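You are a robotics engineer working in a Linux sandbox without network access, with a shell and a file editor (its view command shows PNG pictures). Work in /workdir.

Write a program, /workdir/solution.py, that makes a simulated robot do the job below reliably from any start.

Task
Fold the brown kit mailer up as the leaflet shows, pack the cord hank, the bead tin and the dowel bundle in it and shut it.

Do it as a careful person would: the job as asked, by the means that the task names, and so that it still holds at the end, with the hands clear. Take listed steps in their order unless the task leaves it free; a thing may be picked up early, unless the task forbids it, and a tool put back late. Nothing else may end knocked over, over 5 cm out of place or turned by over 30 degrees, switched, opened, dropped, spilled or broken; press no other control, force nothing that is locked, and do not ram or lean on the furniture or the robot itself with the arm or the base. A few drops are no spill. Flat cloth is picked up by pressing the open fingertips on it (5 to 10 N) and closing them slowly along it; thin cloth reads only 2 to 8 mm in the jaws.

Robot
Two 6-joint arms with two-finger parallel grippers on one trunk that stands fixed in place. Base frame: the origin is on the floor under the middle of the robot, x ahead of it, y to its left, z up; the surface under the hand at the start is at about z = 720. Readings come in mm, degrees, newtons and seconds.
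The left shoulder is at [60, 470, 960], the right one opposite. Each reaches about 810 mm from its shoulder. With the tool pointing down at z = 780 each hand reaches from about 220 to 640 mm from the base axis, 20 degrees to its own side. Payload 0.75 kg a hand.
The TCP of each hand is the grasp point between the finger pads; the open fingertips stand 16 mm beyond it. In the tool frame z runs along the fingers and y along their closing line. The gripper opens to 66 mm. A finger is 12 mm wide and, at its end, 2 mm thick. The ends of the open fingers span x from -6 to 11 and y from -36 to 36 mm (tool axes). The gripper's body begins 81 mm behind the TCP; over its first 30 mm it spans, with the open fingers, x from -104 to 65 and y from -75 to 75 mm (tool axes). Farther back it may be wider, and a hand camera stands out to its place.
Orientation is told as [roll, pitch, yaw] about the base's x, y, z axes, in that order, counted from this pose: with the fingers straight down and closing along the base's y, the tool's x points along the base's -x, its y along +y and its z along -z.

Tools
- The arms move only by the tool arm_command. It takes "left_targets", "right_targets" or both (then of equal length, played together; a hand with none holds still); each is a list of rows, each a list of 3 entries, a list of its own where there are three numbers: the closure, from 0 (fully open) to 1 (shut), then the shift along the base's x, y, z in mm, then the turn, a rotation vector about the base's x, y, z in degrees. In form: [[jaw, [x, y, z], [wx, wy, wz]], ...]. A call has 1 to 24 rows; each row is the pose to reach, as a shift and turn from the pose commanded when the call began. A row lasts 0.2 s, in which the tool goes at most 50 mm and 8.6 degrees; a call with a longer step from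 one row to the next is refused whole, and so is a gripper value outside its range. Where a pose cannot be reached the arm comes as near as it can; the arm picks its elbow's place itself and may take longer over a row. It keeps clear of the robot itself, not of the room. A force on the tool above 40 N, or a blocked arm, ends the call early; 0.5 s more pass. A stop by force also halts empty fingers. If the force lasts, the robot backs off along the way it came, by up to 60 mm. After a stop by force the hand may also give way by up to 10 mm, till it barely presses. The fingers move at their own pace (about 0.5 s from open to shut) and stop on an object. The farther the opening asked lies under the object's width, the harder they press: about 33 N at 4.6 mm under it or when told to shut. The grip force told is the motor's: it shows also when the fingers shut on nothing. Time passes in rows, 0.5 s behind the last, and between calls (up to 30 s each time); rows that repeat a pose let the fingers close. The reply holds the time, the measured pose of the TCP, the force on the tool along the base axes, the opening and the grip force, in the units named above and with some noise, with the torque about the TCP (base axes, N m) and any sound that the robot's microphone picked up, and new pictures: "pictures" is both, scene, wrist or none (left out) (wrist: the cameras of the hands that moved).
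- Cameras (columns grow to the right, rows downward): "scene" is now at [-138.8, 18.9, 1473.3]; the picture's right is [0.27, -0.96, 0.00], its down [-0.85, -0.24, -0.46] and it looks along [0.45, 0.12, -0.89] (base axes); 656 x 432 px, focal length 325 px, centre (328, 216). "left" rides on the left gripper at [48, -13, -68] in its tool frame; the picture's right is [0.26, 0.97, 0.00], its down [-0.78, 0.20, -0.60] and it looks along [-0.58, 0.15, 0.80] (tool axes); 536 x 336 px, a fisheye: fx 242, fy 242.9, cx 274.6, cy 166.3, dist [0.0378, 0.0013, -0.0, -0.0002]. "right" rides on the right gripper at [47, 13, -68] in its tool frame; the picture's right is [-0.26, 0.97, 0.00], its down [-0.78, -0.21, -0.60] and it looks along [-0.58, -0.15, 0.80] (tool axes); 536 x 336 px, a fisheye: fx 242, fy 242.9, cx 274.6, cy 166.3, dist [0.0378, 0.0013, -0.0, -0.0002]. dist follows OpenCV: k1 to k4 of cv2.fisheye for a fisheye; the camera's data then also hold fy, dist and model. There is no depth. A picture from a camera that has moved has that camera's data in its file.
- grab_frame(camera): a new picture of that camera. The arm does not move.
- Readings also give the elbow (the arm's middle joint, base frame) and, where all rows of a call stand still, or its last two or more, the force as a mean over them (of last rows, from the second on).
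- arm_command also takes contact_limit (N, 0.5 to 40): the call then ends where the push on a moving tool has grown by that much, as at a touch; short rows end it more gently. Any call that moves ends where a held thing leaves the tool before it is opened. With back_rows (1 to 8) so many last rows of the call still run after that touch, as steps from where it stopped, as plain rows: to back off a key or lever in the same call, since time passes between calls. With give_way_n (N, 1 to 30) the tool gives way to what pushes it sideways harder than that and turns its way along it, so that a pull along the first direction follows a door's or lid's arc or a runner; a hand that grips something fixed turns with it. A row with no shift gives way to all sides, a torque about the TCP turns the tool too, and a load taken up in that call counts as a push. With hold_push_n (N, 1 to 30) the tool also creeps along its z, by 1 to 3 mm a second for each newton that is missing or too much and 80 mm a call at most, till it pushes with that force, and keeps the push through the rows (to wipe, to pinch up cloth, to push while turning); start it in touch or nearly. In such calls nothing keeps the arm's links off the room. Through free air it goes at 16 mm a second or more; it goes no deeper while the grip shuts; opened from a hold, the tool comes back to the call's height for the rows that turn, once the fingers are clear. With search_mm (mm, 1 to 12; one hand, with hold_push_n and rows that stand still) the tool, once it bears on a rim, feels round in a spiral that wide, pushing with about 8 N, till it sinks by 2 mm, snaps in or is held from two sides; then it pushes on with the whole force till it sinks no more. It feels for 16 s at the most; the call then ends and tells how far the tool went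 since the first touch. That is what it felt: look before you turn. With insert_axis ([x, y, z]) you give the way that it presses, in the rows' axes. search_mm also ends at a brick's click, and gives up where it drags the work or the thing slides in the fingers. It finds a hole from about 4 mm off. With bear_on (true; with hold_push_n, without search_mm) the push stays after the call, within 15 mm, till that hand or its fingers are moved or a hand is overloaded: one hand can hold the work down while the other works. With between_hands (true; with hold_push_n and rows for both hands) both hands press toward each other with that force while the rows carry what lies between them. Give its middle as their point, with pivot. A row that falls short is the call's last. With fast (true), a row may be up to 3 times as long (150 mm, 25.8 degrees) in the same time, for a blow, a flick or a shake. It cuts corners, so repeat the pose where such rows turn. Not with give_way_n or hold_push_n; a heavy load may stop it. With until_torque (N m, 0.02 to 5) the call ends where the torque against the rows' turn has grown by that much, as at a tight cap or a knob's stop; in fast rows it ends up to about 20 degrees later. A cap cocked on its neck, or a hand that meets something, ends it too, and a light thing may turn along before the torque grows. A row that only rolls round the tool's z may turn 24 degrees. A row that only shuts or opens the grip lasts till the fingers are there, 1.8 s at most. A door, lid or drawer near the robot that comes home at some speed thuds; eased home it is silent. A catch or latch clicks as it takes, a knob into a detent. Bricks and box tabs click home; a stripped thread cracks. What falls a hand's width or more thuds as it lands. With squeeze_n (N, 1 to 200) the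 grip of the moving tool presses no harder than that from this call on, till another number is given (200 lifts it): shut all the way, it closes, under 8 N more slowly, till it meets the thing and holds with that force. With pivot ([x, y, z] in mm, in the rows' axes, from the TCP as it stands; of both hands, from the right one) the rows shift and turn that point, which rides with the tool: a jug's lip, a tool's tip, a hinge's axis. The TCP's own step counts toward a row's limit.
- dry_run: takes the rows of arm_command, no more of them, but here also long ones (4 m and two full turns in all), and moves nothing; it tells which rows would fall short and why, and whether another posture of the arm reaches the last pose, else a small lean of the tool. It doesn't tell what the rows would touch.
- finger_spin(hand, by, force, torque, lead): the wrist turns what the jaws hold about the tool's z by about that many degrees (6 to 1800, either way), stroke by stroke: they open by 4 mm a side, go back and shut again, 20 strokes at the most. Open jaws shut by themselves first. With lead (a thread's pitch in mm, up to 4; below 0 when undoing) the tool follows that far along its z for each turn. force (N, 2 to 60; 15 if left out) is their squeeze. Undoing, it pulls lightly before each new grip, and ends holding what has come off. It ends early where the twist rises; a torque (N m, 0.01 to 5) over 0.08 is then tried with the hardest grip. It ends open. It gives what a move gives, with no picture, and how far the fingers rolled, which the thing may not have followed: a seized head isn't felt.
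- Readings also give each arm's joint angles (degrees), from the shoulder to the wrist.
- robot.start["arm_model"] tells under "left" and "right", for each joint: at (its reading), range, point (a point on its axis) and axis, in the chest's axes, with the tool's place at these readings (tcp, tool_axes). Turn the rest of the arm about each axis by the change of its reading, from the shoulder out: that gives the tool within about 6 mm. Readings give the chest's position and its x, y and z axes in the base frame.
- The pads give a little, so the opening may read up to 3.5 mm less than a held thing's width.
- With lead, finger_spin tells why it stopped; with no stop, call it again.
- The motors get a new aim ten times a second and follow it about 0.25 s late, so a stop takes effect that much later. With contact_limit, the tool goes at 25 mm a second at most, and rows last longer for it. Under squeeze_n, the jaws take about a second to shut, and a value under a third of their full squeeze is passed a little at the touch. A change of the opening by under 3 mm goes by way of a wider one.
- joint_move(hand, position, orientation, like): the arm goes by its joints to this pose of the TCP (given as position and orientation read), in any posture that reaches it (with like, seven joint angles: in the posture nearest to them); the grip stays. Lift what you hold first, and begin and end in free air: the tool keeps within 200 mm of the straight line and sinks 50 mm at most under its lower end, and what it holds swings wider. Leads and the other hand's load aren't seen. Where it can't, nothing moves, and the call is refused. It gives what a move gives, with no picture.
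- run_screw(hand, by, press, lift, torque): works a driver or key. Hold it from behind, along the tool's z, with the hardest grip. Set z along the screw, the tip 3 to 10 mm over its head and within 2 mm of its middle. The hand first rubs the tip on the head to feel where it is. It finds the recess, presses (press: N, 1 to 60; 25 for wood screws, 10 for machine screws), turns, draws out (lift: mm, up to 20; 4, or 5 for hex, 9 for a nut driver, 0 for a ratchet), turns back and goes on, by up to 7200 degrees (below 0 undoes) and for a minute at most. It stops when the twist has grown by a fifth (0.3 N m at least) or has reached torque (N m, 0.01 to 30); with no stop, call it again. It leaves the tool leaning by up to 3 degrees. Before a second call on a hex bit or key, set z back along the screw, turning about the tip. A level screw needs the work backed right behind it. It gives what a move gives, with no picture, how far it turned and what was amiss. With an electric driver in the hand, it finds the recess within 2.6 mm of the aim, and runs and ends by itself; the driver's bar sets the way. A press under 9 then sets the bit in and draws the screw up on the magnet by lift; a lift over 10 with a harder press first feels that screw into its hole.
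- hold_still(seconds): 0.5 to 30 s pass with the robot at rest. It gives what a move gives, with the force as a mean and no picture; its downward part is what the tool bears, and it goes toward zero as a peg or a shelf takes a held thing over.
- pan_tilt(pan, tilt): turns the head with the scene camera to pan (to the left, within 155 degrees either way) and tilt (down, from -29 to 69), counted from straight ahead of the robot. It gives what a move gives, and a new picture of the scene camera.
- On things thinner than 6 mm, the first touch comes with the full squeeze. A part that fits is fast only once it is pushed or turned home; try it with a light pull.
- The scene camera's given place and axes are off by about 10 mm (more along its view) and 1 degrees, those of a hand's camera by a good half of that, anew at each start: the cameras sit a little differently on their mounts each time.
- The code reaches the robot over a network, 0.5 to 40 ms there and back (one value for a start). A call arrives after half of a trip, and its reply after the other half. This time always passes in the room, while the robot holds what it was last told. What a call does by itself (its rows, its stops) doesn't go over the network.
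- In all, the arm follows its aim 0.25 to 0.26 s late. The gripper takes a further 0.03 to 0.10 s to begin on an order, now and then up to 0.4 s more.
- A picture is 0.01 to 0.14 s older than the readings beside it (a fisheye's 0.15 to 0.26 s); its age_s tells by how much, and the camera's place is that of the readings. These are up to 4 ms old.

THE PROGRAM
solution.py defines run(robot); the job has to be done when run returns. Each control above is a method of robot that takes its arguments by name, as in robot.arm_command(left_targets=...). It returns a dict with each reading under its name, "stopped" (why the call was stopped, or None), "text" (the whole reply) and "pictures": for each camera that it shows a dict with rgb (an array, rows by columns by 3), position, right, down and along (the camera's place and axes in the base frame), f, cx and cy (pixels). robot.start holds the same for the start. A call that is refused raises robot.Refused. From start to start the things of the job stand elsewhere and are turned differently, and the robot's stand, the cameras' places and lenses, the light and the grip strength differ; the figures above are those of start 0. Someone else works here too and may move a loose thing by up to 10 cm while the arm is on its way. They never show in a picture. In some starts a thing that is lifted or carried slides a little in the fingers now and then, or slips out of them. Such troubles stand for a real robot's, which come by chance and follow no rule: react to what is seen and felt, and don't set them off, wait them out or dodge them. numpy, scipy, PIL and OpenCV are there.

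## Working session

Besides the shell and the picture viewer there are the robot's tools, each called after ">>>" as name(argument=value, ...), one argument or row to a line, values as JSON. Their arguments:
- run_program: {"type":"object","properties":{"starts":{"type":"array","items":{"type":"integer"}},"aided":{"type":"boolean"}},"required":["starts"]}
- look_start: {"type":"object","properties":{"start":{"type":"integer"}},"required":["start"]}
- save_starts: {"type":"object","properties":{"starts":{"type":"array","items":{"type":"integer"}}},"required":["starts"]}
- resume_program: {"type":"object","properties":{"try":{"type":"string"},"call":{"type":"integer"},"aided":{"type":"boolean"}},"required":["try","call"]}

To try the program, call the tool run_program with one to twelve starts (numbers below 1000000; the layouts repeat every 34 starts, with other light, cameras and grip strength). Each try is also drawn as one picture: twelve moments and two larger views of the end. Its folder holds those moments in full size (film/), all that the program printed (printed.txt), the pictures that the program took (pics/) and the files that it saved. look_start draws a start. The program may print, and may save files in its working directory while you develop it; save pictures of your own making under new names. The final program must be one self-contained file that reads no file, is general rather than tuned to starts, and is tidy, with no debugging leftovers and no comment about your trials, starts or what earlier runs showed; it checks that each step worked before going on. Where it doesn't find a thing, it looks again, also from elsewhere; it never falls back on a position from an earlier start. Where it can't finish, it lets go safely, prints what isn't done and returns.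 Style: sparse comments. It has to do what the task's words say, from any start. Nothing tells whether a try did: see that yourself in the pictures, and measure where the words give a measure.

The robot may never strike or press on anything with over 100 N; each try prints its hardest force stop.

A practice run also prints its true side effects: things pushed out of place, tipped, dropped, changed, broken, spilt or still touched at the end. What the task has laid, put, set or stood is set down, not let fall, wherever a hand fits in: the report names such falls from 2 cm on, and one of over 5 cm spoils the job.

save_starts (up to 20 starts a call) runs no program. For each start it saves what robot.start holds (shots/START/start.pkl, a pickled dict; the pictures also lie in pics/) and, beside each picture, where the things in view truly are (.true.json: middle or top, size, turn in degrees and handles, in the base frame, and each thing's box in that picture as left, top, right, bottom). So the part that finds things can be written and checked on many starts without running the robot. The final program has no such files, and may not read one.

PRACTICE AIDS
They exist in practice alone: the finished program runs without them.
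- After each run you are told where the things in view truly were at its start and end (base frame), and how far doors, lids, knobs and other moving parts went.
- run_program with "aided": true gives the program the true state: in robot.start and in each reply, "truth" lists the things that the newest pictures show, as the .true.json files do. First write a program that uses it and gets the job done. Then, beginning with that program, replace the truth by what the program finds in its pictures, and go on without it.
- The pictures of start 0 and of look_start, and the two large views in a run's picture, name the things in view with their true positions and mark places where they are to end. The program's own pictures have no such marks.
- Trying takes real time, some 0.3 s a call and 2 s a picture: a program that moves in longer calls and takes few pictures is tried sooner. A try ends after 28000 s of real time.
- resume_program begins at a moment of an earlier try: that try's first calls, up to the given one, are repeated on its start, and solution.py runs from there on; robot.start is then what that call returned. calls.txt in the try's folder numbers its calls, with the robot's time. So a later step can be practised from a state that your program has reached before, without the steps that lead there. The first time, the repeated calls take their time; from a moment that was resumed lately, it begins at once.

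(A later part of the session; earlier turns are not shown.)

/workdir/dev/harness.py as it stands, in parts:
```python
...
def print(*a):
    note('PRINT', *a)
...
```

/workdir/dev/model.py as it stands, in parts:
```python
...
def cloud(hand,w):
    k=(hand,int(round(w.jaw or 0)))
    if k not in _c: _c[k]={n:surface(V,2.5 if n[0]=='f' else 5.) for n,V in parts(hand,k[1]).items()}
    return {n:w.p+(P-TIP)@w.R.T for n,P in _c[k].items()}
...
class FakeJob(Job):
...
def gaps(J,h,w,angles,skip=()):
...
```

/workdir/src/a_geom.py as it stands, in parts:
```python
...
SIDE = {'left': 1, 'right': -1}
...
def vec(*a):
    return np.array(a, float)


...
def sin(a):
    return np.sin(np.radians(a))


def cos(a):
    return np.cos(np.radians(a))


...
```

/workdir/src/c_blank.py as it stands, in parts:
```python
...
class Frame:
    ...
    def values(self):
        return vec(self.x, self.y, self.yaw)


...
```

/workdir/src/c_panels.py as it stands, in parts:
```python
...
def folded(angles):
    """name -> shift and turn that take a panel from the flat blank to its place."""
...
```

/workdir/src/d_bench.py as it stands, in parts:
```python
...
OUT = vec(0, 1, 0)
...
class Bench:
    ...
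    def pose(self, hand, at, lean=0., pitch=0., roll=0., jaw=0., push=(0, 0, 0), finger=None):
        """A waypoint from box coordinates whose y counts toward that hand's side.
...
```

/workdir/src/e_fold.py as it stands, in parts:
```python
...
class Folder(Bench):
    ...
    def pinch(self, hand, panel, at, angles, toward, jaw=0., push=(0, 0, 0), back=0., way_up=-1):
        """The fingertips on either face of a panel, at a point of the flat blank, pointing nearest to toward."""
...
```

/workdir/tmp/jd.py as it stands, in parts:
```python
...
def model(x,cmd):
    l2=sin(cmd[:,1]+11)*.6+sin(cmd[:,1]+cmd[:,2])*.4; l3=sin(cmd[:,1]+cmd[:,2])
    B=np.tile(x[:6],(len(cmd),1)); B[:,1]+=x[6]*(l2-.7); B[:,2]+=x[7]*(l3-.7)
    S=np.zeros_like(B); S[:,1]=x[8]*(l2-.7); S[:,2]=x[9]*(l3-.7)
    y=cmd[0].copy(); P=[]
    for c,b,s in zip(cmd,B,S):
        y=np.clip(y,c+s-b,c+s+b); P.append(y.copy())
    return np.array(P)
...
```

```bash
cd /workdir; cat src/f_pack.py src/g_job.py src/b_view.py
```

```text
# ---------------------------------------------------------------- packing

GRIP_HEIGHT = 11.
# Where a thing goes in the box, its turn there, and how the hand tilts to get by the lid and the walls.
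SLOTS_IN_BOX = {'bead tin': ((23, -45), (0, 180), rx(-12)), 'cord hank': ((23, 23), (90, -90), ry(-28)),
                'dowel bundle': ((-17, 0), (90, -90), ry(-4))}


def footprint(name, place, rim=0.):
    half = np.array(SIZES[name][:2]) / 2 + rim
    points = np.unique(block((0, -half[0], half[0], -half[1], half[1]), (0, -half[0], half[0], -half[1], half[1]), 8), axis=0)
    return place(points[np.hypot(*points[:, :2].T) < half[0] + 1] if name == 'bead tin' else points)


def grip_on(centre, R, jaw=0., back=0.):
    return Way(centre + (6 - back) * R[:, 2], R, jaw)


class Packer(Folder):
    def grips(self, hand, name, tilts):
        """Ways to take a thing, the best first: (worth, tilt along it, its turn, tool axes)."""
        arm, place, found = self.hands[hand], self.places[name], []
        centre, jaw, obstacles = place(0, 0, GRIP_HEIGHT), min(66, SIZES[name][1] + 24), self.obstacles(hand)
        near = [footprint(n, p) + 14 * UP for n, p in self.places.items() if n != name]
        near = cKDTree(np.vstack(near + [np.zeros((1, 3))]))
        for yaw in range(0, 360, 20) if name == 'bead tin' else (place.yaw, place.yaw + 180):
            for along in tilts:
                for across in (0, 8, -8, 16, -16):
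                    R = rz(yaw) @ rx(across) @ ry(along) @ DOWN
                    ways = [grip_on(centre + abs(sin(across)) * jaw / 3 * UP, R, jaw, back) for back in (0, 45, 100)]
                    margin = min(arm.margin(w.p, w.R) for w in ways)
                    if margin > 2:
                        room = min(self.room(ways, obstacles, -20), 3 * near.query(hand_points(ways[0]))[0].min() - 9)
                        found.append((min(margin, 9) + min(room, 14) - .7 * abs(across), along, yaw, ways[0]))
                        break
        return sorted(found, key=lambda g: -g[0])

    def take(self, hand, name, plan):
        """plan gives the grip and what goes with it. It is made anew where the thing is not as last seen."""
        for _ in range(4):
            was, (way, rest) = self.places[name], plan()
            hover = shifted(way, -100 * way.R[:, 2], 66)
            self.locate(name, self.views({hand: hover}))
            now = self.places[name]
            twist = 0 if name == 'bead tin' else wrap(now.yaw - was.yaw, 180)
            if np.linalg.norm(now.origin - was.origin) < 14 and abs(twist) < 12:
                break
        else:
            raise Trouble('the %s does not stay in its place' % name)
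        way = Way(now.origin + rz(twist) @ (way.p - was.origin), rz(twist) @ way.R, way.jaw)
        self.hands.reach(hand, shifted(way, -32 * way.R[:, 2]))
        self.hands.go(hand, way, step=14, free=.6)
        self.hands.go(hand, way._replace(jaw=0), rest=4, squeeze_n=20)
        self.check_grip(hand, name)
        self.hands.carrying = name
        self.hands.go(hand, shifted(way, 42 * UP, 0), step=20)
        return rest

    def check_grip(self, hand, name):
        if not -9 < self.hands[hand].gap - SIZES[name][1] < 6:
            raise Trouble('the %s is not in the fingers' % name)

    def put(self, hand, name, way, above):
        self.travel({hand: shifted(way, above)})
        self.hands.reach(hand, shifted(way, above * .8))
        self.check_grip(hand, name)
        self.hands.go(hand, way, step=16, free=.6)
        self.check_grip(hand, name)
        self.hands.carrying = None
        jaw = self.hands[hand].gap + 8
        self.hands.go(hand, way._replace(jaw=jaw), rest=2)
        self.hands.go(hand, shifted(way, above, jaw), step=25)

    def hand_for(self, name):
        return 'left' if self.places[name].y > 0 else 'right'

    def pack(self, name):
        hand = self.hand_for(name)
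        arm, obstacles, (at, yaws, tilt) = self.hands[hand], self.obstacles(hand), SLOTS_IN_BOX[name]
        width, height = SIZES[name][1:]
        centre = self.box(*at, CARD + GRIP_HEIGHT + 1 + np.hypot(*tilt[:2, 2]) * (width - height / 2) / 2)
        ends = []
        for along in range(-32, 33, 4):
            for yaw in yaws:
                R = tilt @ rz(yaw) @ ry(along) @ DOWN
                way = grip_on(centre, self.box.R @ R, width + 7)
                above = self.box.R @ vec(80 * R[0, 2] / R[2, 2] - 6, 0, 80)
                ways = [shifted(way, above * f) for f in (0, .3, .6, 1)]
                margin = min(arm.margin(w.p, w.R) for w in ways)
                if margin > 3:
                    clear = obstacles.query(np.vstack([hand_points(w) for w in ways]).reshape(-1, 3)[
                        np.vstack([hand_points(w) for w in ways])[:, 2] > TABLE + 25], distance_upper_bound=30)[0].min()
                    ends.append((min(margin, 9) + 2 * min(clear, 9) - .1 * abs(along), along, way._replace(jaw=0), above))

        def plan():
            options = [(worth + value - .02 * np.abs(arm.joints(*grip[:2]) - arm.joints(*way[:2])).max(), grip, (way, above))
                       for worth, along, _, grip in self.grips(hand, name, {end[1] for end in ends})
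                       for value, same, way, above in ends if same == along]
            if not options:
                raise Trouble('the %s is out of reach' % name)
            return max(options, key=lambda option: option[0])[1:]

        self.put(hand, name, *self.take(hand, name, plan))
        self.places[name] = Frame(*centre[:2], self.box.yaw + yaws[0])

    def park(self, name, busy):
        """Sets a thing down where the work does not need the table. busy: points that have to stay free."""
        hand = self.hand_for(name)
        arm = self.hands[hand]

        def plan():
            place = self.places[name]
            clutter = self.clutter[cKDTree(footprint(name, place, 22)).query(self.clutter)[0] > 8]
            others = [footprint(n, p, 10) for n, p in self.places.items() if n != name]
            free = cKDTree(np.vstack([busy, clutter] + others))
            spots = []
            for x in np.arange(270, 570, 10.):
                for y in np.arange(170, 430, 10.) * SIDE[hand]:
                    for yaw in (0, 45, 90, 135) if name != 'bead tin' else (0,):
                        points = footprint(name, Frame(x, y, yaw))
                        room = min(free.query(points)[0].min(), self.far + 8 - points[:, 0].max(), points[:, 0].min() - 245)
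                        stretch = np.linalg.norm((shoulder(hand) - (x, y, 0))[:2])
                        spots.append((min(room, 16) - .01 * np.hypot(x - place.x, y - place.y) - .1 * max(0, stretch - 530), x, y, yaw))
            grips = self.grips(hand, name, range(-32, 33, 8))
            for _, along, grip_yaw, grip in sorted(grips, key=lambda g: .1 * abs(g[1]) - g[0])[:12]:
                for _, x, y, yaw in sorted(spots, reverse=True)[:6]:
                    turns = [yaw, yaw + 180] if name != 'bead tin' else [grip_yaw + t for t in (0, 30, -30, 60, -60)]
                    for to in sorted(turns, key=lambda t: abs(wrap(t - grip_yaw))):
                        swing = rz(to - grip_yaw)
                        way = Way(vec(x, y, TABLE + .5) + swing @ (grip.p - place.origin), swing @ grip.R, 0)
                        if min(arm.margin(way.p + z * UP, way.R) for z in (0, 45)) > 4:
                            return grip, (way, Frame(x, y, yaw))
            raise Trouble('the %s cannot be moved out of the way' % name)

        way, place = self.take(hand, name, plan)
        self.put(hand, name, way, 42 * UP)
        self.places[name] = place


# ---------------------------------------------------------------- the job

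class Job(Packer):
    def ensure(self, what, done, act, *panels, tries=4):
        """Does a step, and again, till the pictures show it done."""
        for _ in range(tries):
            if done():
                return
            try:
                act()
            except (Trouble, self.robot.Refused) as trouble:
                print('%s: %s' % (what, trouble))
                self.withdraw()
            self.observe(*panels)
        if not done():
            raise Trouble('could not ' + what)

    def within(self, low, high, *panels):
        return lambda: all(low <= self.angles[name] <= high for name in panels)

    def slide_to(self, goal):
        slide, near = (self.carry, (20, 30, 8)) if self.angles['front'] > 70 else (self.drag, (13, 20, 6))
        self.ensure('slide the mailer into place', lambda: (np.abs(self.box.values() - goal.values()) < near).all(), lambda: slide(goal))

    def set_up(self):
        for last in (False, False, True):
            try:
                views = self.calibrate()
                break
            except Trouble:
                if last:
                    raise
        self.survey(views)
        y = np.clip(self.box.y, -30, 20)
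        self.stands = Frame(np.clip(self.box.x, 305, 345), y, 0), Frame(402, y, 0)

    def clear_table(self):
        first, second = self.stands
        blank = (card_points(Frame(0, 0, 0), {}) * (1, 1, 0))[::3]
        busy = np.vstack([Frame(*(self.box.values() * (1 - f) + first.values() * f))(blank) for f in np.linspace(0, 1, 6)] +
                         [second(block((0, -130, 85, -265, 265), (0, -130, 85, -265, 265))),
                          first(block((0, 140, 205, -250, 0), (0, 140, 205, -250, 0)))])
        tree = cKDTree(busy)
        for name in sorted(SIZES, key=lambda name: -SIZES[name][0]):
            def clear():
                place = self.places[name]
                stretch = np.linalg.norm((place.origin - shoulder(self.hand_for(name)))[:2])
                return tree.query(footprint(name, place))[0].min() > 7 and stretch < 575
            self.handle(name, 'move the %s out of the way' % name, clear, lambda: self.park(name, busy))

    def handle(self, name, what, done, act):
        for _ in range(6):
            if done():
                return
            try:
                act()
            except (Trouble, self.robot.Refused) as trouble:
                print('%s: %s' % (what, trouble))
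                self.withdraw()
                self.observe()
                self.locate(name, [])
        if not done():
            raise Trouble('could not ' + what)

    def raise_walls(self):
        if self.angles['back'] < 25:
            self.slide_to(self.stands[0])
        self.ensure('lift the lid', self.within(25, 100, 'back'), self.lift_lid, 'back', 'lid', 'right wing', tries=7)
        self.slide_to(self.stands[1])
        self.ensure('raise the back wall', self.within(75, 100, 'back'), self.raise_back, 'back', 'lid', 'right wing')
        self.slide_to(self.stands[1])
        self.ensure('lift the front wall', self.within(24, 100, 'front'), self.lift_front, 'front', 'right front ear', tries=7)
        self.ensure('raise the front wall', self.within(82, 100, 'front'), self.raise_front, 'front', 'right front ear', 'left front ear')

    def turn_in_ears(self):
        for hand in ('right', 'left'):
            ears = {wall: '%s %s ear' % (hand, wall) for wall in ('back', 'front')}

            def turn_in():
                self.slide_to(self.stands[1])
                self.turn_ears(hand, [wall for wall, ear in ears.items() if self.angles[ear] < 74])

            self.ensure('turn in the %s ears' % hand, self.within(74, 100, *ears.values()), turn_in, *ears, *ears.values())
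        self.square_walls('left')
        self.observe('front', 'back')

    def roll_sides(self):
        for hand in ('right', 'left'):
            parts = [hand + ' ' + part for part in ('outer', 'top', 'inner')]

            def roll():
                self.slide_to(self.stands[1])
                self.roll_side(hand)

            self.ensure('roll the %s wall' % hand, lambda: self.angles[parts[0]] > 80 and sum(map(self.angles.get, parts)) > 255,
                        roll, *parts, tries=10)
            self.seat_side(hand)
            self.observe(*parts)

    def packed(self, name):
        return (np.abs(self.box.local(self.places[name].origin)[:2]) < (48, 78)).all()

    def pack_things(self):
        for name in SLOTS_IN_BOX:
            self.handle(name, 'pack the ' + name, lambda: self.packed(name), lambda: (self.pack(name), self.observe()))

    def fold_flaps(self):
        self.slide_to(self.stands[1])
        self.ensure('fold the tuck flap', self.within(55, 100, 'tuck'), lambda: self.fold_tuck('left'), 'tuck', 'back', 'lid')
        for hand in SIDE:
            wing, tops = hand + ' wing', [157, 154, 151, 148]
            self.ensure('fold the ' + wing, self.within(88, 110, wing), lambda: self.fold_wing(hand, tops.pop()), wing, 'back', 'lid')

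    def shut_lid(self):
        def close():
            (self.press_lid if self.angles['lid'] > 62 else self.shut)('left' if self.box.yaw < 6 else 'right')
        self.ensure('shut the lid', self.within(85, 97, 'lid'), close, 'lid', 'tuck')

    STEPS = [('find the mailer and the things', set_up), ('clear the table', clear_table),
             ('raise the front and back walls', raise_walls), ('turn in the ears', turn_in_ears),
             ('roll the side walls', roll_sides), ('pack the things', pack_things),
             ('fold the wings and the tuck flap', fold_flaps), ('shut the lid', shut_lid)]


def run(robot):
    job = Job(robot)
    for i, (_, step) in enumerate(Job.STEPS):
        try:
            step(job)
        except (Trouble, robot.Refused) as trouble:
            job.withdraw()
            print('Stopped: %s. Not done: %s.' % (trouble, '; '.join(what for what, _ in Job.STEPS[i:])))
            return
    print('The mailer is folded, packed and shut.')


# ---------------------------------------------------------------- pictures

def sample(image, px):
    px = np.asarray(px, np.float32)
    return cv2.remap(image, px[..., 0], px[..., 1], cv2.INTER_LINEAR, borderMode=cv2.BORDER_REPLICATE)


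class View:
    def __init__(self, picture, arm=None):
        self.data, self.arm = picture, arm
        self.rgb = cv2.GaussianBlur(np.asarray(picture['rgb'], np.float32), (0, 0), .6)
        self.red = np.ascontiguousarray(self.rgb[..., 0])
        self.brown = self.rgb @ np.float32([1, -.75, -.25])
        self.p, self.R = camera_pose(picture)
        if arm:
            self.seat, self.gap = arm.seat, arm.gap
            R = self.R @ arm.seat[1].T
            self.q = inverse(arm.name, self.p - R @ arm.seat[0], R)
            self.replaced()

    def replaced(self):
        self.p, self.R = self.placed(self.arm.offset, self.arm.mount)
        return self

    def seated(self, mount):
        return self.seat[0] + mount[3:], turn(mount[:3]) @ self.seat[1]

    def placed(self, offset, mount):
        p, R = forward(self.arm.name, self.q + offset)
        seat_p, seat_R = self.seated(mount)
        return p + R @ seat_p, R @ seat_R

    def project(self, points, pose=None):
        p, R = pose or (self.p, self.R)
        X, c = (points - p) @ R, self.data
        if 'dist' in c:
            r = np.maximum(np.hypot(X[..., 0], X[..., 1]), 1e-9)
            t, k = np.arctan2(r, X[..., 2]), c['dist']
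            t2 = t * t
            scale = t * (1 + t2 * (k[0] + t2 * (k[1] + t2 * (k[2] + t2 * k[3])))) / r
        else:
            scale = 1 / np.maximum(X[..., 2], 1e-6)
        return np.stack([c['f'] * scale * X[..., 0] + c['cx'], c.get('fy', c['f']) * scale * X[..., 1] + c['cy']], -1)

    def inside(self, px, border=4):
        h, w = self.red.shape
        ok = (px[..., 0] > border) & (px[..., 0] < w - 1 - border) & (px[..., 1] > border) & (px[..., 1] < h - 1 - border)
        if 'dist' in self.data:
            ok &= np.hypot(px[..., 0] - self.data['cx'], px[..., 1] - self.data['cy']) < 262
        return ok

    def plan(self, xs, ys, z):
        """The picture laid flat on a level plane, and where it shows that plane."""
        X, Y = np.meshgrid(xs, ys, indexing='ij')
        px = self.project(np.stack([X, Y, np.full_like(X, z)], -1))
        return sample(self.rgb, px), self.inside(px)

    def across(self, points, along, outward, pose=None):
        """Pixels of edge points and their outward normals in the picture."""
        px = self.project(points, pose)
        t = self.project(points + .5 * along, pose) - px
        n = unit(np.stack([t[:, 1], -t[:, 0]], 1) + 1e-12)
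        return px, n * np.sign(((self.project(points + .5 * outward, pose) - px) * n).sum(1))[:, None]


def steps(image, px, n, reach):
    """How much the picture falls outward, every half pixel within reach."""
    s = np.arange(-reach - 1, reach + 1.01, .5)
    line = sample(image, px[:, None] + s[None, :, None] * n[:, None])
    return s[2:-2], line[:, :-4] - line[:, 4:], line[:, :-4]


def peaks(s, score):
    k, i = np.clip(score.argmax(1), 1, len(s) - 2), np.arange(len(score))
    a, b, c = score[i, k - 1], score[i, k], score[i, k + 1]
    return s[k] + .5 * np.clip(.5 * (a - c) / np.minimum(a - 2 * b + c, -1e-6), -1, 1), (i, k)


def card_map(rgb, seen):
    """1 on card, -1 on the table, 0 where it is neither."""
    tint = (rgb @ np.float32([1, -.75, -.25])) / (rgb.mean(-1) + 12)
    bright = rgb[..., 0] > .4 * np.percentile(rgb[..., 0][seen & (tint > .05)], 75) if (seen & (tint > .05)).any() else seen
    return np.float32(((tint > .05) & (tint < .5) & bright) * 1. - ((tint < -.03) & (rgb[..., 1] > .95 * rgb[..., 2]))) * seen
```

```bash
cd /workdir; cat dev/harness.py mk.py dev/o.sh dev/lg.py dev/model.py dev/dry.py; cat tmp/q5.py
```

```text
import pickle, base64, zlib, traceback, sys, time
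np.set_printoptions(precision=1, suppress=True, linewidth=200)
def note(*a):
    with open('out.txt', 'a') as f: f.write(' '.join(map(str, a)) + '\n')
def panel_name(n):
    n = n.replace('brown kit mailer', '').strip()
    return n.replace('outer wall', 'outer').replace('wall top', 'top').replace('inner wall', 'inner').replace(' wall', '').replace(' flap', '').replace('lid wing', 'wing')
def short(n):
    return {'front':'F','back':'B','lid':'Lid','tuck':'Tk'}.get(n) or n.replace('left ','l').replace('right ','r').replace('front ear','FE').replace('back ear','BE').replace('outer','O').replace('top','T').replace('inner','I').replace('wing','W')
def print(*a):
    note('PRINT', *a)
class Spy:
    def __init__(s, robot):
        s._r, s.start, s.Refused, s.n, s.log, s.truth, s.J, s.clock = robot, robot.start, robot.Refused, 0, [], {}, None, 0
        s.see(robot.start)
    def see(s, r):
        for t in r.get('truth') or []: s.truth[t['name']] = dict(t, call=s.n)
    def __getattr__(s, k):
        def call(**kw):
            r = getattr(s._r, k)(**kw); s.n += 1; s.see(r); s.clock = r.get('clock', s.clock)
            f, where = sys._getframe(1), []
            while f:
                if f.f_code.co_name not in ('send','move','go','call','run','<lambda>','<module>','<listcomp>','ensure','handle','wait','look','dev_run') and f.f_code.co_filename == sys._getframe(0).f_code.co_filename: where.append('%s:%d' % (f.f_code.co_name, f.f_lineno))
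                f = f.f_back
            J, tips = s.J, {}
            if J and J.box and 'left_position' in r:
                for h in SIDE:
                    a = J.hands[h]; tips[h] = (J.box.local(a.pose(inverse(h, *read_pose(r, h)))[0]), J.box.local(a.pose(a.aim)[0]), np.array(r.get(h + '_mean force', r[h + '_contact_force'])) @ J.box.R, r[h + '_finger_gap'], h + '_targets' in kw)
            ex = [l for l in r['text'].split('\n') if not l.startswith(('left_','right_','chest','head','clock','right joints','left joints','stops so far','taken','picture'))]
            s.log.append(dict(n=s.n, k=k, where=where, tips=tips, ex=ex, truth={t['name']: t for t in r.get('truth') or []}, clock=s.clock, box=J.box.values() if J and J.box else None,
                              joints={h: dict(q=inverse(h, *read_pose(r, h)), aim=a.aim.copy(), lead=a.lead.copy(), push=a.push.copy(), drift=a.drift.copy(), moved=h + '_targets' in kw, rows=len(kw.get(h + '_targets', ()))) for h, a in J.hands.arms.items()} if J and 'left_position' in r else None))
            if ex and any(ex): note('   !!', s.n, where[:3], ex)
            return r
        return call
def pack_view(v):
    d = {k: x for k, x in v.__dict__.items() if k not in ('rgb', 'red', 'brown', 'arm', 'data') and not k.startswith('_')}
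    d['arm'] = dict(v.arm.__dict__) if v.arm else None
    d['data'] = dict(v.data, rgb=cv2.imencode('.png', np.asarray(v.data['rgb'], np.uint8))[1])
    return d
class Dev(Job):
    shift, stage = np.zeros(3), 0
    def true_box(s):
        t = s.robot.truth.get('brown kit mailer')
        return None if t is None else vec(t['centre'][0], t['centre'][1], t['yaw'] + 90) + s.shift
    def true_angles(s, since=6):
        return {panel_name(n): t['now'] for n, t in s.robot.truth.items() if 'now' in t and 'mailer' in n and t['call'] >= s.robot.n - since}
    def true_place(s, name):
        t = s.robot.truth.get(name)
        return None if t is None else vec(t['centre'][0], t['centre'][1], t['yaw']) + s.shift
    def record(s, kind, views, **more):
        pickle.dump(dict(views=[pack_view(v) for v in views], truth=s.robot.truth, n=s.robot.n, shift=s.shift, box=s.box.values(), angles=dict(s.angles),
                         places={k: p.values() for k, p in s.places.items()}, hands={h: dict(s.hands[h].__dict__) for h in SIDE}, scene_pose=s.scene_pose, **more),
                    open('%s_%03d.pkl' % (kind, s.robot.n), 'wb'))
    def calibrate(s):
        views = Job.calibrate(s)
        s.shift = np.zeros(3)
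        if s.true_box() is not None: s.shift = s.box.values() - s.true_box()
        note('calibrated', s.box.values(), 'shift', s.shift)
        return views
    def fit(s, views, changed):
        s.record('box', views, changed=changed)
        true = s.true_angles()
        if 'b' in SEEING:
            t0 = time.process_time(); box, angles = Job.fit(s, views, changed); t0 = time.process_time() - t0
            note('%3d seen' % s.robot.n, box.values(), 'err', box.values() - s.true_box() if s.robot.truth else '', '%.1fs' % t0,
                 ' '.join('%s=%.0f%s' % (short(k), a, '(%.0f)' % true[k] if k in true else '') for k, a in angles.items() if k in changed or abs(a - true.get(k, a)) > 4))
            return box, angles
        angles = dict(s.angles, **true)
        note('%3d true' % s.robot.n, s.true_box(), ' '.join('%s=%.0f' % (short(k), a) for k, a in angles.items() if k in changed or (k in true and abs(a - s.angles[k]) > 2)), 'unseen:', [short(k) for k in changed if k not in true])
        return Frame(*s.true_box()), angles
    def observe(s, *changed, hands=SIDE):
        Job.observe(s, *changed, hands=hands)
        if len(hands) == 2: s.checkpoint()
        if s.robot.n > CALLS: raise SystemExit('call cap')
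    def survey(s, views):
        if 'i' in SEEING:
            s.record('survey0', views); Job.survey(s, views)
            for name in SIZES: note('   survey', name, s.places[name].values(), s.true_place(name))
            return
        for h in SIDE: views += s.views({h: Way(vec(340, 270 * SIDE[h], 980), attitude(SIDE[h], 0, 0, 0), 66)})
        views.append(s.look_down()); s.record('survey', views)
        for name in SIZES: s.places[name] = Frame(*s.true_place(name))
        p0 = min([np.array(t['centre'][:2]) - ((165, 51) if 'green' in n else (0, 0)) for e in s.robot.log for n, t in e['truth'].items() if 'peg' in n] or [vec(327, 267)], key=lambda p: p[1]) + s.shift[:2]
        s.clutter = np.array([(p0[0] + x, p0[1] + y, TABLE) for x, y in [(a + i, b + j) for a, b in ((0, 0), (0, 136), (165, 51), (165, 135)) for i in (-120, -90, -60, -30, -12, 12, 24) for j in (-9, 9)]])
        note('pegs', p0)
        s.far = max(s.far, max(footprint(n, p)[:, 0].max() for n, p in s.places.items()))
    def locate(s, name, views):
        if 'i' in SEEING:
            s.record('thing', views, name=name); Job.locate(s, name, views)
            note('%3d locate' % s.robot.n, name, s.places[name].values(), s.true_place(name)); return
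        views = views or [s.look_down()]
        s.record('thing', views, name=name); s.places[name] = Frame(*s.true_place(name)); note('%3d place' % s.robot.n, name, s.places[name].values())
    def checkpoint(s):
        s.robot.saved[s.robot.n] = zlib.compress(pickle.dumps(freeze({k: v for k, v in s.__dict__.items() if k not in ('robot', 'hands')}) | {'arms': {h: s.hands[h].__dict__ for h in SIDE}, 'TRUTH': s.robot.truth}))
        pickle.dump(s.robot.saved, open('cps.pkl', 'wb'))
def freeze(o):
    if isinstance(o, Frame): return ('FRAME', o.values())
    if isinstance(o, dict): return {k: freeze(v) for k, v in o.items()}
    if isinstance(o, tuple): return tuple(freeze(v) for v in o)
    return o
def thaw(o):
    if isinstance(o, tuple) and len(o) == 2 and isinstance(o[0], str) and o[0] == 'FRAME': return Frame(*o[1])
    if isinstance(o, dict): return {k: thaw(v) for k, v in o.items()}
    if isinstance(o, tuple): return tuple(thaw(v) for v in o)
    return o
def run(robot):
    if RESUME: robot.start['pictures'] = {h: dict(position=[0,0,0], right=[1,0,0], down=[0,1,0], along=[0,0,1]) for h in SIDE}
    spy = Spy(robot); spy.saved = {}; J = spy.J = Dev(spy); t0 = time.time()
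    if RESUME:
        spy.n, st = min([(n, pickle.loads(zlib.decompress(base64.b64decode(b)))) for n, b in RESUME], key=lambda c: sum(np.abs(c[1]['arms'][h]['q'] - J.hands[h].q).sum() for h in SIDE))
        for h in SIDE: J.hands[h].__dict__.update(st['arms'][h])
        spy.truth = dict(st.pop('TRUTH'), **spy.truth); del st['arms']; J.__dict__.update(thaw(st))
    try:
        if 'main' in globals(): main(J)
        else:
            for J.stage in range(J.stage, min(LAST + 1, len(Job.STEPS))):
                note('== %s  call %d clock %.0f real %.0f' % (Job.STEPS[J.stage][0], spy.n, spy.clock, time.time() - t0))
                Job.STEPS[J.stage][1](J)
                if J.stage == 0: J.stage = 1; J.checkpoint()
            note('== END call %d clock %.0f real %.0f' % (spy.n, spy.clock, time.time() - t0))
    except (Trouble, SystemExit) as t: note('GAVE UP', t)
    except Exception: note(traceback.format_exc())
    pickle.dump(spy.log, open('log.pkl', 'wb'))
#!/usr/bin/env python3
"mk.py final | mk.py [see=bi] [last=7] [exp=x1] [from=063:120]"
import sys,glob,base64,pickle,py_compile
s=''.join(open(f).read() for f in sorted(glob.glob('/workdir/src/*.py')))
if sys.argv[1:]!=['final']:
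    o=dict(a.split('=') for a in sys.argv[1:]); r=None
    for one in o['from'].split(',') if 'from' in o else []:
        run,call=one.split(':'); d=sorted(glob.glob('/workdir/runs/%s*'%run),key=len)[0]; cps=pickle.load(open(d+'/cps.pkl','rb'))
        if int(call) not in cps: sys.exit('checkpoints: %s'%sorted(cps))
        r=(r or [])+[(int(call),base64.b64encode(cps[int(call)]).decode())]
    s+=open('/workdir/dev/harness.py').read()+'RESUME=%r\nSEEING=%r\nLAST=%s\nCALLS=%s\n'%(r,o.get('see',''),o.get('last',9),o.get('calls',700))
    if 'exp' in o: s+=open('/workdir/dev/%s.py'%o['exp']).read()
open('/workdir/solution.py','w').write(s); py_compile.compile('/workdir/solution.py',doraise=True)
#!/bin/bash
for d in /workdir/runs/$1*; do echo "#### $(basename $d)"; sed -E 's/ +/ /g; s/\(the readings are from after the stop\).*//; s/ unseen: \[\]//; s/, approached as far as the arm can//' $d/out.txt | grep -v '^== ' | cut -c1-${2:-200}; tail -1 $d/out.txt | grep '^== '; done
#!/usr/bin/env python3
"lg.py run from to [angles regex]: call by call"
import sys,glob,pickle,re,numpy as np
np.set_printoptions(precision=1,suppress=True,linewidth=200)
src=open('/workdir/dev/harness.py').read(); exec(src[src.index('def panel_name'):src.index('def print')])
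d=sorted(glob.glob('/workdir/runs/%s*'%sys.argv[1]))[-1]; a,b=int(sys.argv[2]),int(sys.argv[3]); pat=sys.argv[4] if len(sys.argv)>4 else '.'
for e in pickle.load(open(d+'/log.pkl','rb')):
    if not a<=e['n']<=b: continue
    s='%d %s'%(e['n'],'<'.join(w if i==0 or 1 else w for i,w in enumerate([w for w in e['where'] if not w.startswith(('reach','views','lift'))][:1])))
    for h,(p,aim,f,gap,moved) in e['tips'].items():
        if moved or e['k']=='hold_still': s+=' %s(%.0f %.0f %.1f)e(%.0f %.0f %.0f)f(%.0f %.0f %.0f)g%.0f'%(h[0].upper(),*p,*(p-aim),*f,gap)
    t=e['truth'].get('brown kit mailer')
    if t: s+=' box %d %d %d %d/%d'%(*t['centre'],t['yaw']+90,t['tilt'])
    for n,t in sorted(e['truth'].items()):
        k=short(panel_name(n)) if 'now' in t else ''.join(w[0] for w in n.split())
        if 'now' in t and re.fullmatch(pat,k) and abs(t['now'])>.6: s+=' %s=%.0f'%(k,t['now'])
        elif 'now' not in t and pat!='.' and re.fullmatch(pat,k): s+=' %s=%s'%(k,(*map(int,t['centre']),int(t['yaw']),int(t['tilt'])))
    print(s,*[x for x in e['ex'] if x])
import glob, pickle
exec(''.join(open(f).read() for f in sorted(glob.glob('/workdir/src/*.py'))))
from scipy.spatial import cKDTree, ConvexHull
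np.set_printoptions(precision=1, suppress=True, linewidth=200)
def note(*a): print(*a)
def loft(secs):
    "secs: (z,x0,x1,y0,y1)"
    return np.array([(x,y,z) for z,x0,x1,y0,y1 in secs for x in (x0,x1) for y in (y0,y1)],float)
def parts(hand,gap):
    g=gap/2; out={}
    for s,n in ((1,'f+'),(-1,'f-')):
        out[n]=loft([(15.6,-1.2,8.3,s*(g-.4),s*(g+1.1)),(-30,-17,19,s*(g+3.6),s*(g+17.3))])
        out['r'+n[1]]=loft([(-30,-17,19,s*(g+3.6),s*(g+17.3)),(-55,-24,31,s*(g+4),s*(g+26)),(-81,-24,25,s*(g+4),s*(g+28))])
    c=-13*SIDE[hand]
    out['rail']=loft([(-81,-30,22,-75,75),(-111,-30,22,-75,75)])
    out['house']=loft([(-95,-104,0,-26,26),(-142,-104,0,-26,26)])
    out['cam']=loft([(-64,40,66,c-17,c+17),(-95,20,66,c-17,c+17)])
    out['wrist']=loft([(-111,-36,36,-36,36),(-235,-36,36,-36,36)])
    return out
_c={}
def surface(V,d=4.):
    h=ConvexHull(V); P=[]
    for a,b,c in V[h.simplices]:
        n=int(max(np.linalg.norm(b-a),np.linalg.norm(c-a),np.linalg.norm(c-b))/d)+1
        i,j=np.meshgrid(np.arange(n+1),np.arange(n+1)); k=i+j<=n
        P.append(a+np.outer(i[k]/n,b-a)+np.outer(j[k]/n,c-a))
    P=np.vstack(P); _,u=np.unique(np.round(P/(d*.7)),axis=0,return_index=True)
    return np.vstack([P[u],V])
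def cloud(hand,w):
    k=(hand,int(round(w.jaw or 0)))
    if k not in _c: _c[k]={n:surface(V,2.5 if n[0]=='f' else 5.) for n,V in parts(hand,k[1]).items()}
    return {n:w.p+(P-TIP)@w.R.T for n,P in _c[k].items()}
def to_panel(P,name,place):
    p,R=place; L=(P-p)@R; poly=PANELS[name][3][:,:2]
    d=np.full(len(P),1e9); ins=np.ones(len(P),bool); e0,e1=poly[1]-poly[0],poly[2]-poly[1]; sg=np.sign(e0[0]*e1[1]-e0[1]*e1[0])
    for a,b in zip(poly,np.roll(poly,-1,0)):
        t=b-a; u=np.clip((L[:,:2]-a)@t/(t@t),0,1); d=np.minimum(d,np.linalg.norm(L[:,:2]-a-u[:,None]*t,axis=1))
        ins&=sg*(t[0]*(L[:,1]-a[1])-t[1]*(L[:,0]-a[0]))>=0
    d[ins]=0
    return np.hypot(d,np.maximum(np.abs(L[:,2]-1.4)-1.4,0))
class FakeArm(Arm):
    def __init__(s,n): s.name,s.side,s.offset=n,SIDE[n],np.zeros(6)
class FakeJob(Job):
    def __init__(s,box): s.box=box; s.hands={h:FakeArm(h) for h in SIDE}
def check(J,ways,angles={},lim=10,tag=''):
    "ways: hand->Way (base frame)"
    pl=folded(angles); C={h:cloud(h,w) for h,w in ways.items()}; s=tag
    for h,w in ways.items():
        s+=' |%s m%.0f'%(h[0],J.hands[h].margin(w.p,w.R))
        for n,P in C[h].items():
            L=J.box.local(P)
            if n[0]!='f' and L[:,2].min()<lim+10: s+=' %s/table %.0f'%(n,L[:,2].min())
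            deck=np.hypot(np.maximum(P[:,0]-150,0),np.maximum(P[:,2]-895,0)).min()
            if deck<25: s+=' %s/deck %.0f'%(n,deck)
            for k in PANELS:
                if abs(pl[k][1][2,2]-1)<1e-6 and abs(pl[k][0][2])<1e-6: continue
                d=to_panel(L,k,pl[k]).min()
                if d<lim: s+=' %s/%s %.0f'%(n,k.replace('left ','l').replace('right ','r').replace(' ',''),d)
    if len(C)==2:
        A,B=(np.vstack(list(c.values())) for c in C.values()); s+=' |hh %.0f'%cKDTree(A).query(B)[0].min()
    print(s)
def draw(J,ways,angles={},size=330,k=.62,extra=()):
    pl=folded(angles); faces=[]
    for n,(p,R) in pl.items(): faces.append((p+PANELS[n][3]@R.T,(110,160,200)))
    for h,w in ways.items():
        for n,V in parts(h,w.jaw or 0).items():
            V=J.box.local(w.p+(V-TIP)@w.R.T)
            for t in ConvexHull(V).simplices: faces.append((V[t],(200,120,90) if h=='left' else (90,110,210)))
    ims=[]
    for r,u,o in (((0,-1,0),(0,0,1),.85),((1,0,0),(0,0,1),.85),((0,-1,0),(1,0,0),.58)):
        r,u=vec(*r),vec(*u); f=np.cross(u,r); im=np.full((size,size,3),255,np.uint8)
        for V,c in sorted(faces,key=lambda a:-(a[0]@f).mean()):
            px=np.int32(np.c_[size/2+k*V@r,size*o-k*V@u]*16); n=unit(np.cross(V[1]-V[0],V[2]-V[0])+1e-9)
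            cv2.fillPoly(im,[px],[int(x*(.6+.4*abs(n@unit(f+.4*r-.6*u)))) for x in c],cv2.LINE_AA,4)
            if c[2]==200: cv2.polylines(im,[px],True,(20,60,90),1,cv2.LINE_AA,4)
        ims.append(im)
    return np.hstack(ims)
def gaps(J,h,w,angles,skip=()):
    "smallest clearance and what it is between; skip: (part prefix, panel substring)"
    pl=folded(angles); best=(99,'')
    for n,P in cloud(h,w).items():
        L=J.box.local(P[::2])
        if n[0]!='f': best=min(best,(L[:,2].min()-3,n+'/table'))
        for k in PANELS:
            if abs(pl[k][1][2,2]-1)<1e-6 and abs(pl[k][0][2])<1e-6: continue
            if any(n.startswith(a) and b in k for a,b in skip): continue
            c=pl[k][0]+pl[k][1]@PANELS[k][3].mean(0)
            if np.linalg.norm(L-c,axis=1).min()>130: continue
            best=min(best,(to_panel(L,k,pl[k]).min(),n+'/'+k))
    return best
def rank(J,h,make,options,skip=(),top=6,other=None):
    "make(option) -> list of (Way, angles)"
    res=[]; T=cKDTree(np.vstack(list(cloud(OTHER[h],other).values()))) if other else None
    for o in options:
        seq=make(*o); q=np.array([J.hands[h].joints(w.p,w.R) for w,_ in seq])
        m=min((q-JOINT_LOW).min(),(JOINT_HIGH-q).min())
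        if m<4 or (len(q)>1 and np.abs(np.diff(q,axis=0)).max()>100): continue
        g=min(gaps(J,h,w,a,skip)+(i,) for i,(w,a) in enumerate(seq))
        if T: g=min(g,min((T.query(np.vstack(list(cloud(h,w).values())))[0].min()-8,'hand',i) for i,(w,a) in enumerate(seq)))
        res.append((round(g[0],1),round(m),o,g[1:]))
    for r in sorted(res,reverse=True)[:top]: print('  ',r)
# offline pass over layouts: ideal arms, no contact; reports reach problems and clearances
import sys,pickle,glob,json,time,traceback
exec(''.join(open(f).read() for f in sorted(glob.glob('/workdir/src/*.py'))))
np.set_printoptions(precision=1,suppress=True,linewidth=200)
class Fake:
    Refused=KeyError
    def __init__(s,st): s.start=st; s.r=dict(st); s.clock=0; s.n=0; s.out=[]; s.stuck={}
    def arm_command(s,**kw):
        J=s.J; f=sys._getframe(1); names=[]
        while f: names.append(f.f_code.co_name); loc=f.f_locals if f.f_code.co_name in('take','put') else locals().get('loc'); f=f.f_back
        for h in SIDE:
            a=J.hands[h]; p,R=forward(h,a.aim); s.r[h+'_position']=p; s.r[h+'_orientation']=Rotation.from_matrix(R@DOWN).as_euler('xyz',degrees=True)
            if h+'_targets' in kw:
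                g=66*(1-kw[h+'_targets'][-1][0]); n=len(kw[h+'_targets'])
                if g<.5: g=SIZES[loc['name']][1] if loc else 8.4 if 'roll_over' in names else 2.8
                s.r[h+'_finger_gap']=g
        s.clock+=.5+.2*n; s.n+=1; who=[x for x in names if x not in('send','move','go','reach','lift','travel','views','hold')][0]
        P=[hand_points(J.hands[h].here()) for h in SIDE]; d=cKDTree(P[0]).query(P[1],distance_upper_bound=40)[0].min()
        if d<18: s.out.append('%s hands %.0f'%(who,d))
        for h,p in zip(SIDE,P):
            d=np.hypot(np.maximum(p[:,0]-168,0),np.maximum(p[:,2]-880,0)).min()
            if d<8: s.out.append('%s %s deck %.0f'%(who,h,d))
        return dict(s.r,stopped=None,text='',pictures={h:None for h in SIDE})
    def hold_still(s,seconds): s.clock+=seconds; return dict(s.r,stopped=None,text='')
class Dry(Job):
    def views(s,goals): s.travel(goals); return []
    def look_down(s): return None
    def fit(s,views,changed): return s.box,s.angles
    def locate(s,name,views): pass
    def route(s,hand,goal,others):
        path=Job.route(s,hand,goal,others); ob=s.obstacles(hand,*others); load=SIZES.get(s.hands.carrying) if s.hands[hand].jaw<1 else None
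        r=[s.room([w],ob,15,load) for w in [s.hands[hand].here()]+path]
        if min(r)<min(7,r[0]-1.5,r[-1]-1.5): s.robot.out.append('route %s %s %.0f (%.0f %.0f)'%(sys._getframe(3).f_code.co_name,hand,min(r),r[0],r[-1]))
        return path
    def pry(s,hand,x,crease,length,top,force):
        s.hands.go(hand,s.pry_start(hand,x,crease+length),*[s.pose(hand,(x,crease+length*cos(a),length*sin(a)),6,jaw=56,finger=OUT) for a in (0,top)])
    def withdraw(s): raise RuntimeError(traceback.format_exc()[-700:])
    def park(s,name,busy):
        was=s.places[name].values(); Job.park(s,name,busy); s.robot.out.append('park %s %s>%s'%(name[:4],np.int32(was),np.int32(s.places[name].values())))
    def put(s,hand,name,way,above):
        Job.put(s,hand,name,way,above)
        if VERB: print('   put',name,s.box.local(way.p),s.box.R.T@way.R[:,2],s.box.R.T@way.R[:,0])
VERB='-v' in sys.argv
for k in [int(a) for a in sys.argv[1:] if a.isdigit()] or range(34):
    st=pickle.load(open(f'/workdir/shots/{k}/start.pkl','rb')); T={}
    for f in glob.glob(f'/workdir/shots/{k}/pics/*.true.json'):
        d=json.load(open(f))
        for t in (d if isinstance(d,list) else d.get('things',d)): T[t['name']]=t
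    r=Fake(st); J=r.J=Dry(r); m=T['brown kit mailer']; J.box=Frame(*m['centre'][:2],m['yaw']+90); t0=time.time()
    J.places={n:Frame(*T[n]['centre'][:2],T[n]['yaw']) for n in SIZES}
    J.clutter=np.array([(327,600,TABLE)]+[(*t['centre'][:2],TABLE) for n,t in T.items() if 'peg' in n])
    J.far=max(580,J.box(np.c_[OUTLINE,OUTLINE[:,0]*0])[:,0].max(),max(footprint(n,p)[:,0].max() for n,p in J.places.items()))
    J.calibrate=lambda:(J.press_card(J.box),J.leave_card(),[])[2]; J.survey=lambda v:None
    try:
        J.hands.move({h:[Way(vec(330,330*SIDE[h],950),DOWN,66)] for h in SIDE})
        for what,step in Job.STEPS: step(J)
    except Exception as e: r.out.append('FAIL %s: %s'%(what,e if isinstance(e,(RuntimeError,Trouble)) else traceback.format_exc()[-600:]))
    print(k,'%d calls %.0f s cpu %.0f:'%(r.n,r.clock,time.time()-t0),'; '.join(dict.fromkeys(r.out)),flush=True)
exec(open('/workdir/dev/model.py').read())
A={'front':84,'back':91}
for h in SIDE: A.update({h+' outer':90,h+' top':90,h+' inner':90,h+' front ear':89,h+' back ear':89})
for y in (-30,20):
    J=FakeJob(Frame(402,y,0))
    for h in SIDE:
        for z in (95,61):
            w=J.pose(h,(2,88.5+max(0,z-70)/2,z),33,16)
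            check(J,{h:w},dict(A,tuck=80),12,'y%d z%d flat wings'%(y,z))
            check(J,{h:w},dict(A,tuck=80,**{'left wing':92,'right wing':92}),12,'      wings in')
            if z==61 and y==20:
                for lid in (20,45,70): check(J,{h:w},dict(A,lid=lid,tuck=100,**{'left wing':90,'right wing':90}),12,'      lid %d'%lid)
```

```bash
cd /workdir; cat tmp/ed.py; dev/o.sh 077 | grep -i -E '####|click|heard' | cut -c1-160 | head -30; cat > tmp/q6.py <<'E'
exec(open('/workdir/dev/model.py').read())
import itertools
A={'front':84,'back':88}
for h in SIDE: A.update({h+' outer':90,h+' top':90,h+' inner':90,h+' front ear':89,h+' back ear':89})
boxes=[Frame(x,y,t) for x in (385,415) for y in (-45,35) for t in (-6,6)]
def margin(h,f):
    m=99
    for b in boxes:
        J=FakeJob(b)
        for w in f(J): m=min(m,J.hands[h].margin(w.p,w.R))
    return round(m)
J=FakeJob(Frame(402,0,0))
def tuckhand(t,hand='left',jaw=0):
    angles=dict(A,tuck=t); toward=-cos(21)*OUT-sin(21)*folded(angles)['tuck'][1][:,0]
    return J.pinch(hand,'tuck',(247,62),angles,toward,jaw,way_up=1)
def winghand(hand,e):
    name,flip=hand+' wing',vec(1,SIDE[hand],1)
    p,R=folded(dict(A,**{name:e}))[name]; at=flip*(p+R@(flip*(164,82+39,-2)))
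    return J.pose(hand,at,65,0,180)
def score(h,w,states):
    g=(99,'')
    P=np.vstack(list(cloud(h,w).values()))
    for ang,T in states:
        g=min(g,gaps(J,h,w,ang))
        if T: g=min(g,(T.query(P[::3])[0].min()-6,'hand'))
    return round(g[0]),g[1]
tree=lambda h,w: cKDTree(np.vstack(list(cloud(h,w).values())))
tuck=[(dict(A,tuck=t),tree('left',tuckhand(t))) for t in (0,60,95,115,138)]
wing=[(dict(A,tuck=78,**{'left wing':e,'right wing':r}),tree('left',winghand('left',e))) for e,r in ((0,0),(60,92),(100,0),(150,92))]
for tag,states in (('tuck',tuck),('wing',wing)):
    res=[]
    for x,y,lean,pitch,roll in itertools.product((-17,),(25,40),(10,18),(8,16,24),(0,30,150,180,210,-30)):
        f=lambda J:[J.pose('right',(x,y,z),lean,pitch,roll) for z in (20,85)]
        m=margin('right',f)
        if m>0: res.append((score('right',f(J)[0],states),m,(x,y,lean,pitch,roll)))
    print(tag); [print('  ',r) for r in sorted(res,reverse=True)[:8]]
E
time python3 tmp/q6.py
```

```text
def sub(f,a,b,n=1):
    f='/workdir/'+(f if '/' in f else 'src/'+[x for x in __import__('os').listdir('/workdir/src') if x.startswith(f)][0])
    s=open(f).read(); assert s.count(a)==n,(f,a,s.count(a)); open(f,'w').write(s.replace(a,b))
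def between(f,a,b,new):
    f='/workdir/'+(f if '/' in f else 'src/'+[x for x in __import__('os').listdir('/workdir/src') if x.startswith(f)][0])
    s=open(f).read(); i=s.index(a); j=s.index(b,i) if b else len(s); open(f,'w').write(s[:i]+new+s[j:])
#### 077_start0
 !! 327 ['roll_over:1108', 'roll_side:1117', 'roll:1451'] ['heard: click, click']
#### 077_start15
#### 077_start23
 !! 388 ['roll_over:1108', 'roll_side:1117', 'roll:1451'] ['heard: click, click']
#### 077_start30
#### 077_start32
#### 077_start4
 !! 321 ['roll_over:1108', 'roll_side:1117', 'roll:1451'] ['heard: click, click']
 !! 378 ['roll_over:1108', 'roll_side:1117', 'roll:1451'] ['heard: click, click']
tuck
   ((4, 'r+/front'), 8, (-17, 25, 18, 16, 180))
   ((4, 'r+/front'), 6, (-17, 40, 18, 16, 180))
   ((3, 'r+/front'), 18, (-17, 25, 10, 16, 150))
   ((3, 'r+/front'), 16, (-17, 40, 10, 16, 150))
   ((1, 'r+/right inner'), 2, (-17, 40, 18, 16, 210))
   ((1, 'r+/front'), 8, (-17, 25, 18, 16, 150))
   ((1, 'r+/front'), 6, (-17, 40, 18, 16, 150))
   ((0, 'rail/tuck'), 19, (-17, 40, 10, 8, 150))
wing
   ((4, 'rail/right wing'), 4, (-17, 40, 10, 8, 210))
   ((4, 'cam/right wing'), 17, (-17, 25, 10, 8, 180))
   ((4, 'cam/right wing'), 14, (-17, 40, 18, 8, 150))
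   ((3, 'f-/front'), 17, (-17, 25, 10, 16, 210))
   ((3, 'f-/front'), 16, (-17, 40, 10, 16, 210))
   ((3, 'f-/front'), 6, (-17, 25, 18, 16, 210))
   ((3, 'cam/right wing'), 18, (-17, 25, 10, 16, 180))
   ((1, 'r+/front'), 6, (-17, 40, 18, 16, 150))
real	0m25.989s
user	0m25.946s
sys	0m0.083s
```

```bash
cd /workdir; python3 - <<'E'
s=open('tmp/q6.py').read()
s=s[:s.index("for tag,states")]+'''
for tag,states in (('tuck',tuck),('wing',wing)):
    res=[]
    for x,lean,pitch,roll in itertools.product((-5,-15),(3,7),(12,18,24),(0,180)):
        f=lambda J:[J.pose('right',(x,90,z),lean,pitch,roll,jaw) for z,jaw in ((42,10),(70,34))]
        m=margin('right',f)
        sc=[[ (lambda g:(round(g[0]),g[1]))(min(gaps(J,'right',w,ang,[('f','right outer'),('f','right inner'),('f','right top'),('f','ear')]) for ang,_ in states))] for w in f(J)]
        res.append((sc,m,(x,lean,pitch,roll)))
    print(tag); [print('  ',r) for r in sorted(res,reverse=True)[:6]]
W={'left wing':92,'right wing':92}
st=[dict(A,lid=l,tuck=t,**W) for l,t in ((0,78),(7,105),(25,108),(45,108),(70,108))]
res=[]
for x,lean,pitch,roll in itertools.product((-8,-22),(22,27,32),(0,6,12),(0,180)):
    f=lambda J:[J.pose('right',(x,89.5,z),lean,pitch,roll) for z in (61,80)]
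    g=min(gaps(J,'right',f(J)[0],ang,[('f','')]) for ang in st)
    res.append((round(g[0]),g[1],margin('right',f),(x,lean,pitch,roll)))
print('shut'); [print('  ',r) for r in sorted(res,reverse=True)[:14]]
'''
open('tmp/q7.py','w').write(s)
E
time python3 tmp/q7.py
```

```text
tuck
   ([[(20, 'cam/tuck')], [(14, 'r-/tuck')]], 22, (-15, 7, 12, 180))
   ([[(19, 'r-/right top')], [(20, 'cam/tuck')]], 16, (-15, 7, 18, 180))
   ([[(19, 'r-/right top')], [(12, 'r-/tuck')]], 17, (-5, 7, 18, 180))
   ([[(16, 'r-/tuck')], [(5, 'r-/tuck')]], 23, (-5, 7, 12, 180))
   ([[(16, 'cam/tuck')], [(14, 'cam/tuck')]], 21, (-15, 3, 18, 180))
   ([[(15, 'r-/right top')], [(24, 'cam/tuck')]], 12, (-15, 7, 24, 180))
wing
   ([[(16, 'cam/right wing')], [(21, 'r-/right wing')]], 16, (-15, 7, 18, 180))
   ([[(15, 'r-/right top')], [(24, 'cam/tuck')]], 12, (-15, 7, 24, 180))
   ([[(15, 'r-/right top')], [(15, 'f-/right wing')]], 12, (-5, 7, 24, 180))
   ([[(12, 'r-/right wing')], [(13, 'r-/right wing')]], 22, (-15, 7, 12, 180))
   ([[(9, 'r-/right wing')], [(12, 'r-/right wing')]], 17, (-5, 7, 18, 180))
   ([[(9, 'cam/right wing')], [(18, 'cam/tuck')]], 17, (-15, 3, 24, 180))
shut
   (17, 'r-/right wing', -4, (-22, 32, 12, 180))
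   (17, 'r-/right wing', -5, (-22, 32, 6, 180))
   (17, 'r+/right wing', 9, (-22, 32, 6, 0))
   (17, 'r+/lid', 0, (-22, 32, 12, 0))
   (16, 'rail/tuck', -5, (-8, 32, 6, 180))
   (16, 'r-/right wing', -5, (-22, 32, 0, 180))
   (16, 'r+/right wing', 2, (-8, 32, 12, 0))
   (15, 'r-/lid', -4, (-8, 32, 12, 180))
   (14, 'rail/tuck', 10, (-8, 32, 6, 0))
   (13, 'r-/right wing', -3, (-22, 27, 12, 180))
   (13, 'r+/right wing', 10, (-22, 27, 6, 0))
   (13, 'r+/right wing', 2, (-22, 27, 12, 0))
   (12, 'rail/tuck', 17, (-22, 32, 0, 0))
   (12, 'r-/right wing', -4, (-8, 27, 12, 180))
real	0m9.725s
user	0m9.699s
sys	0m0.088s
```

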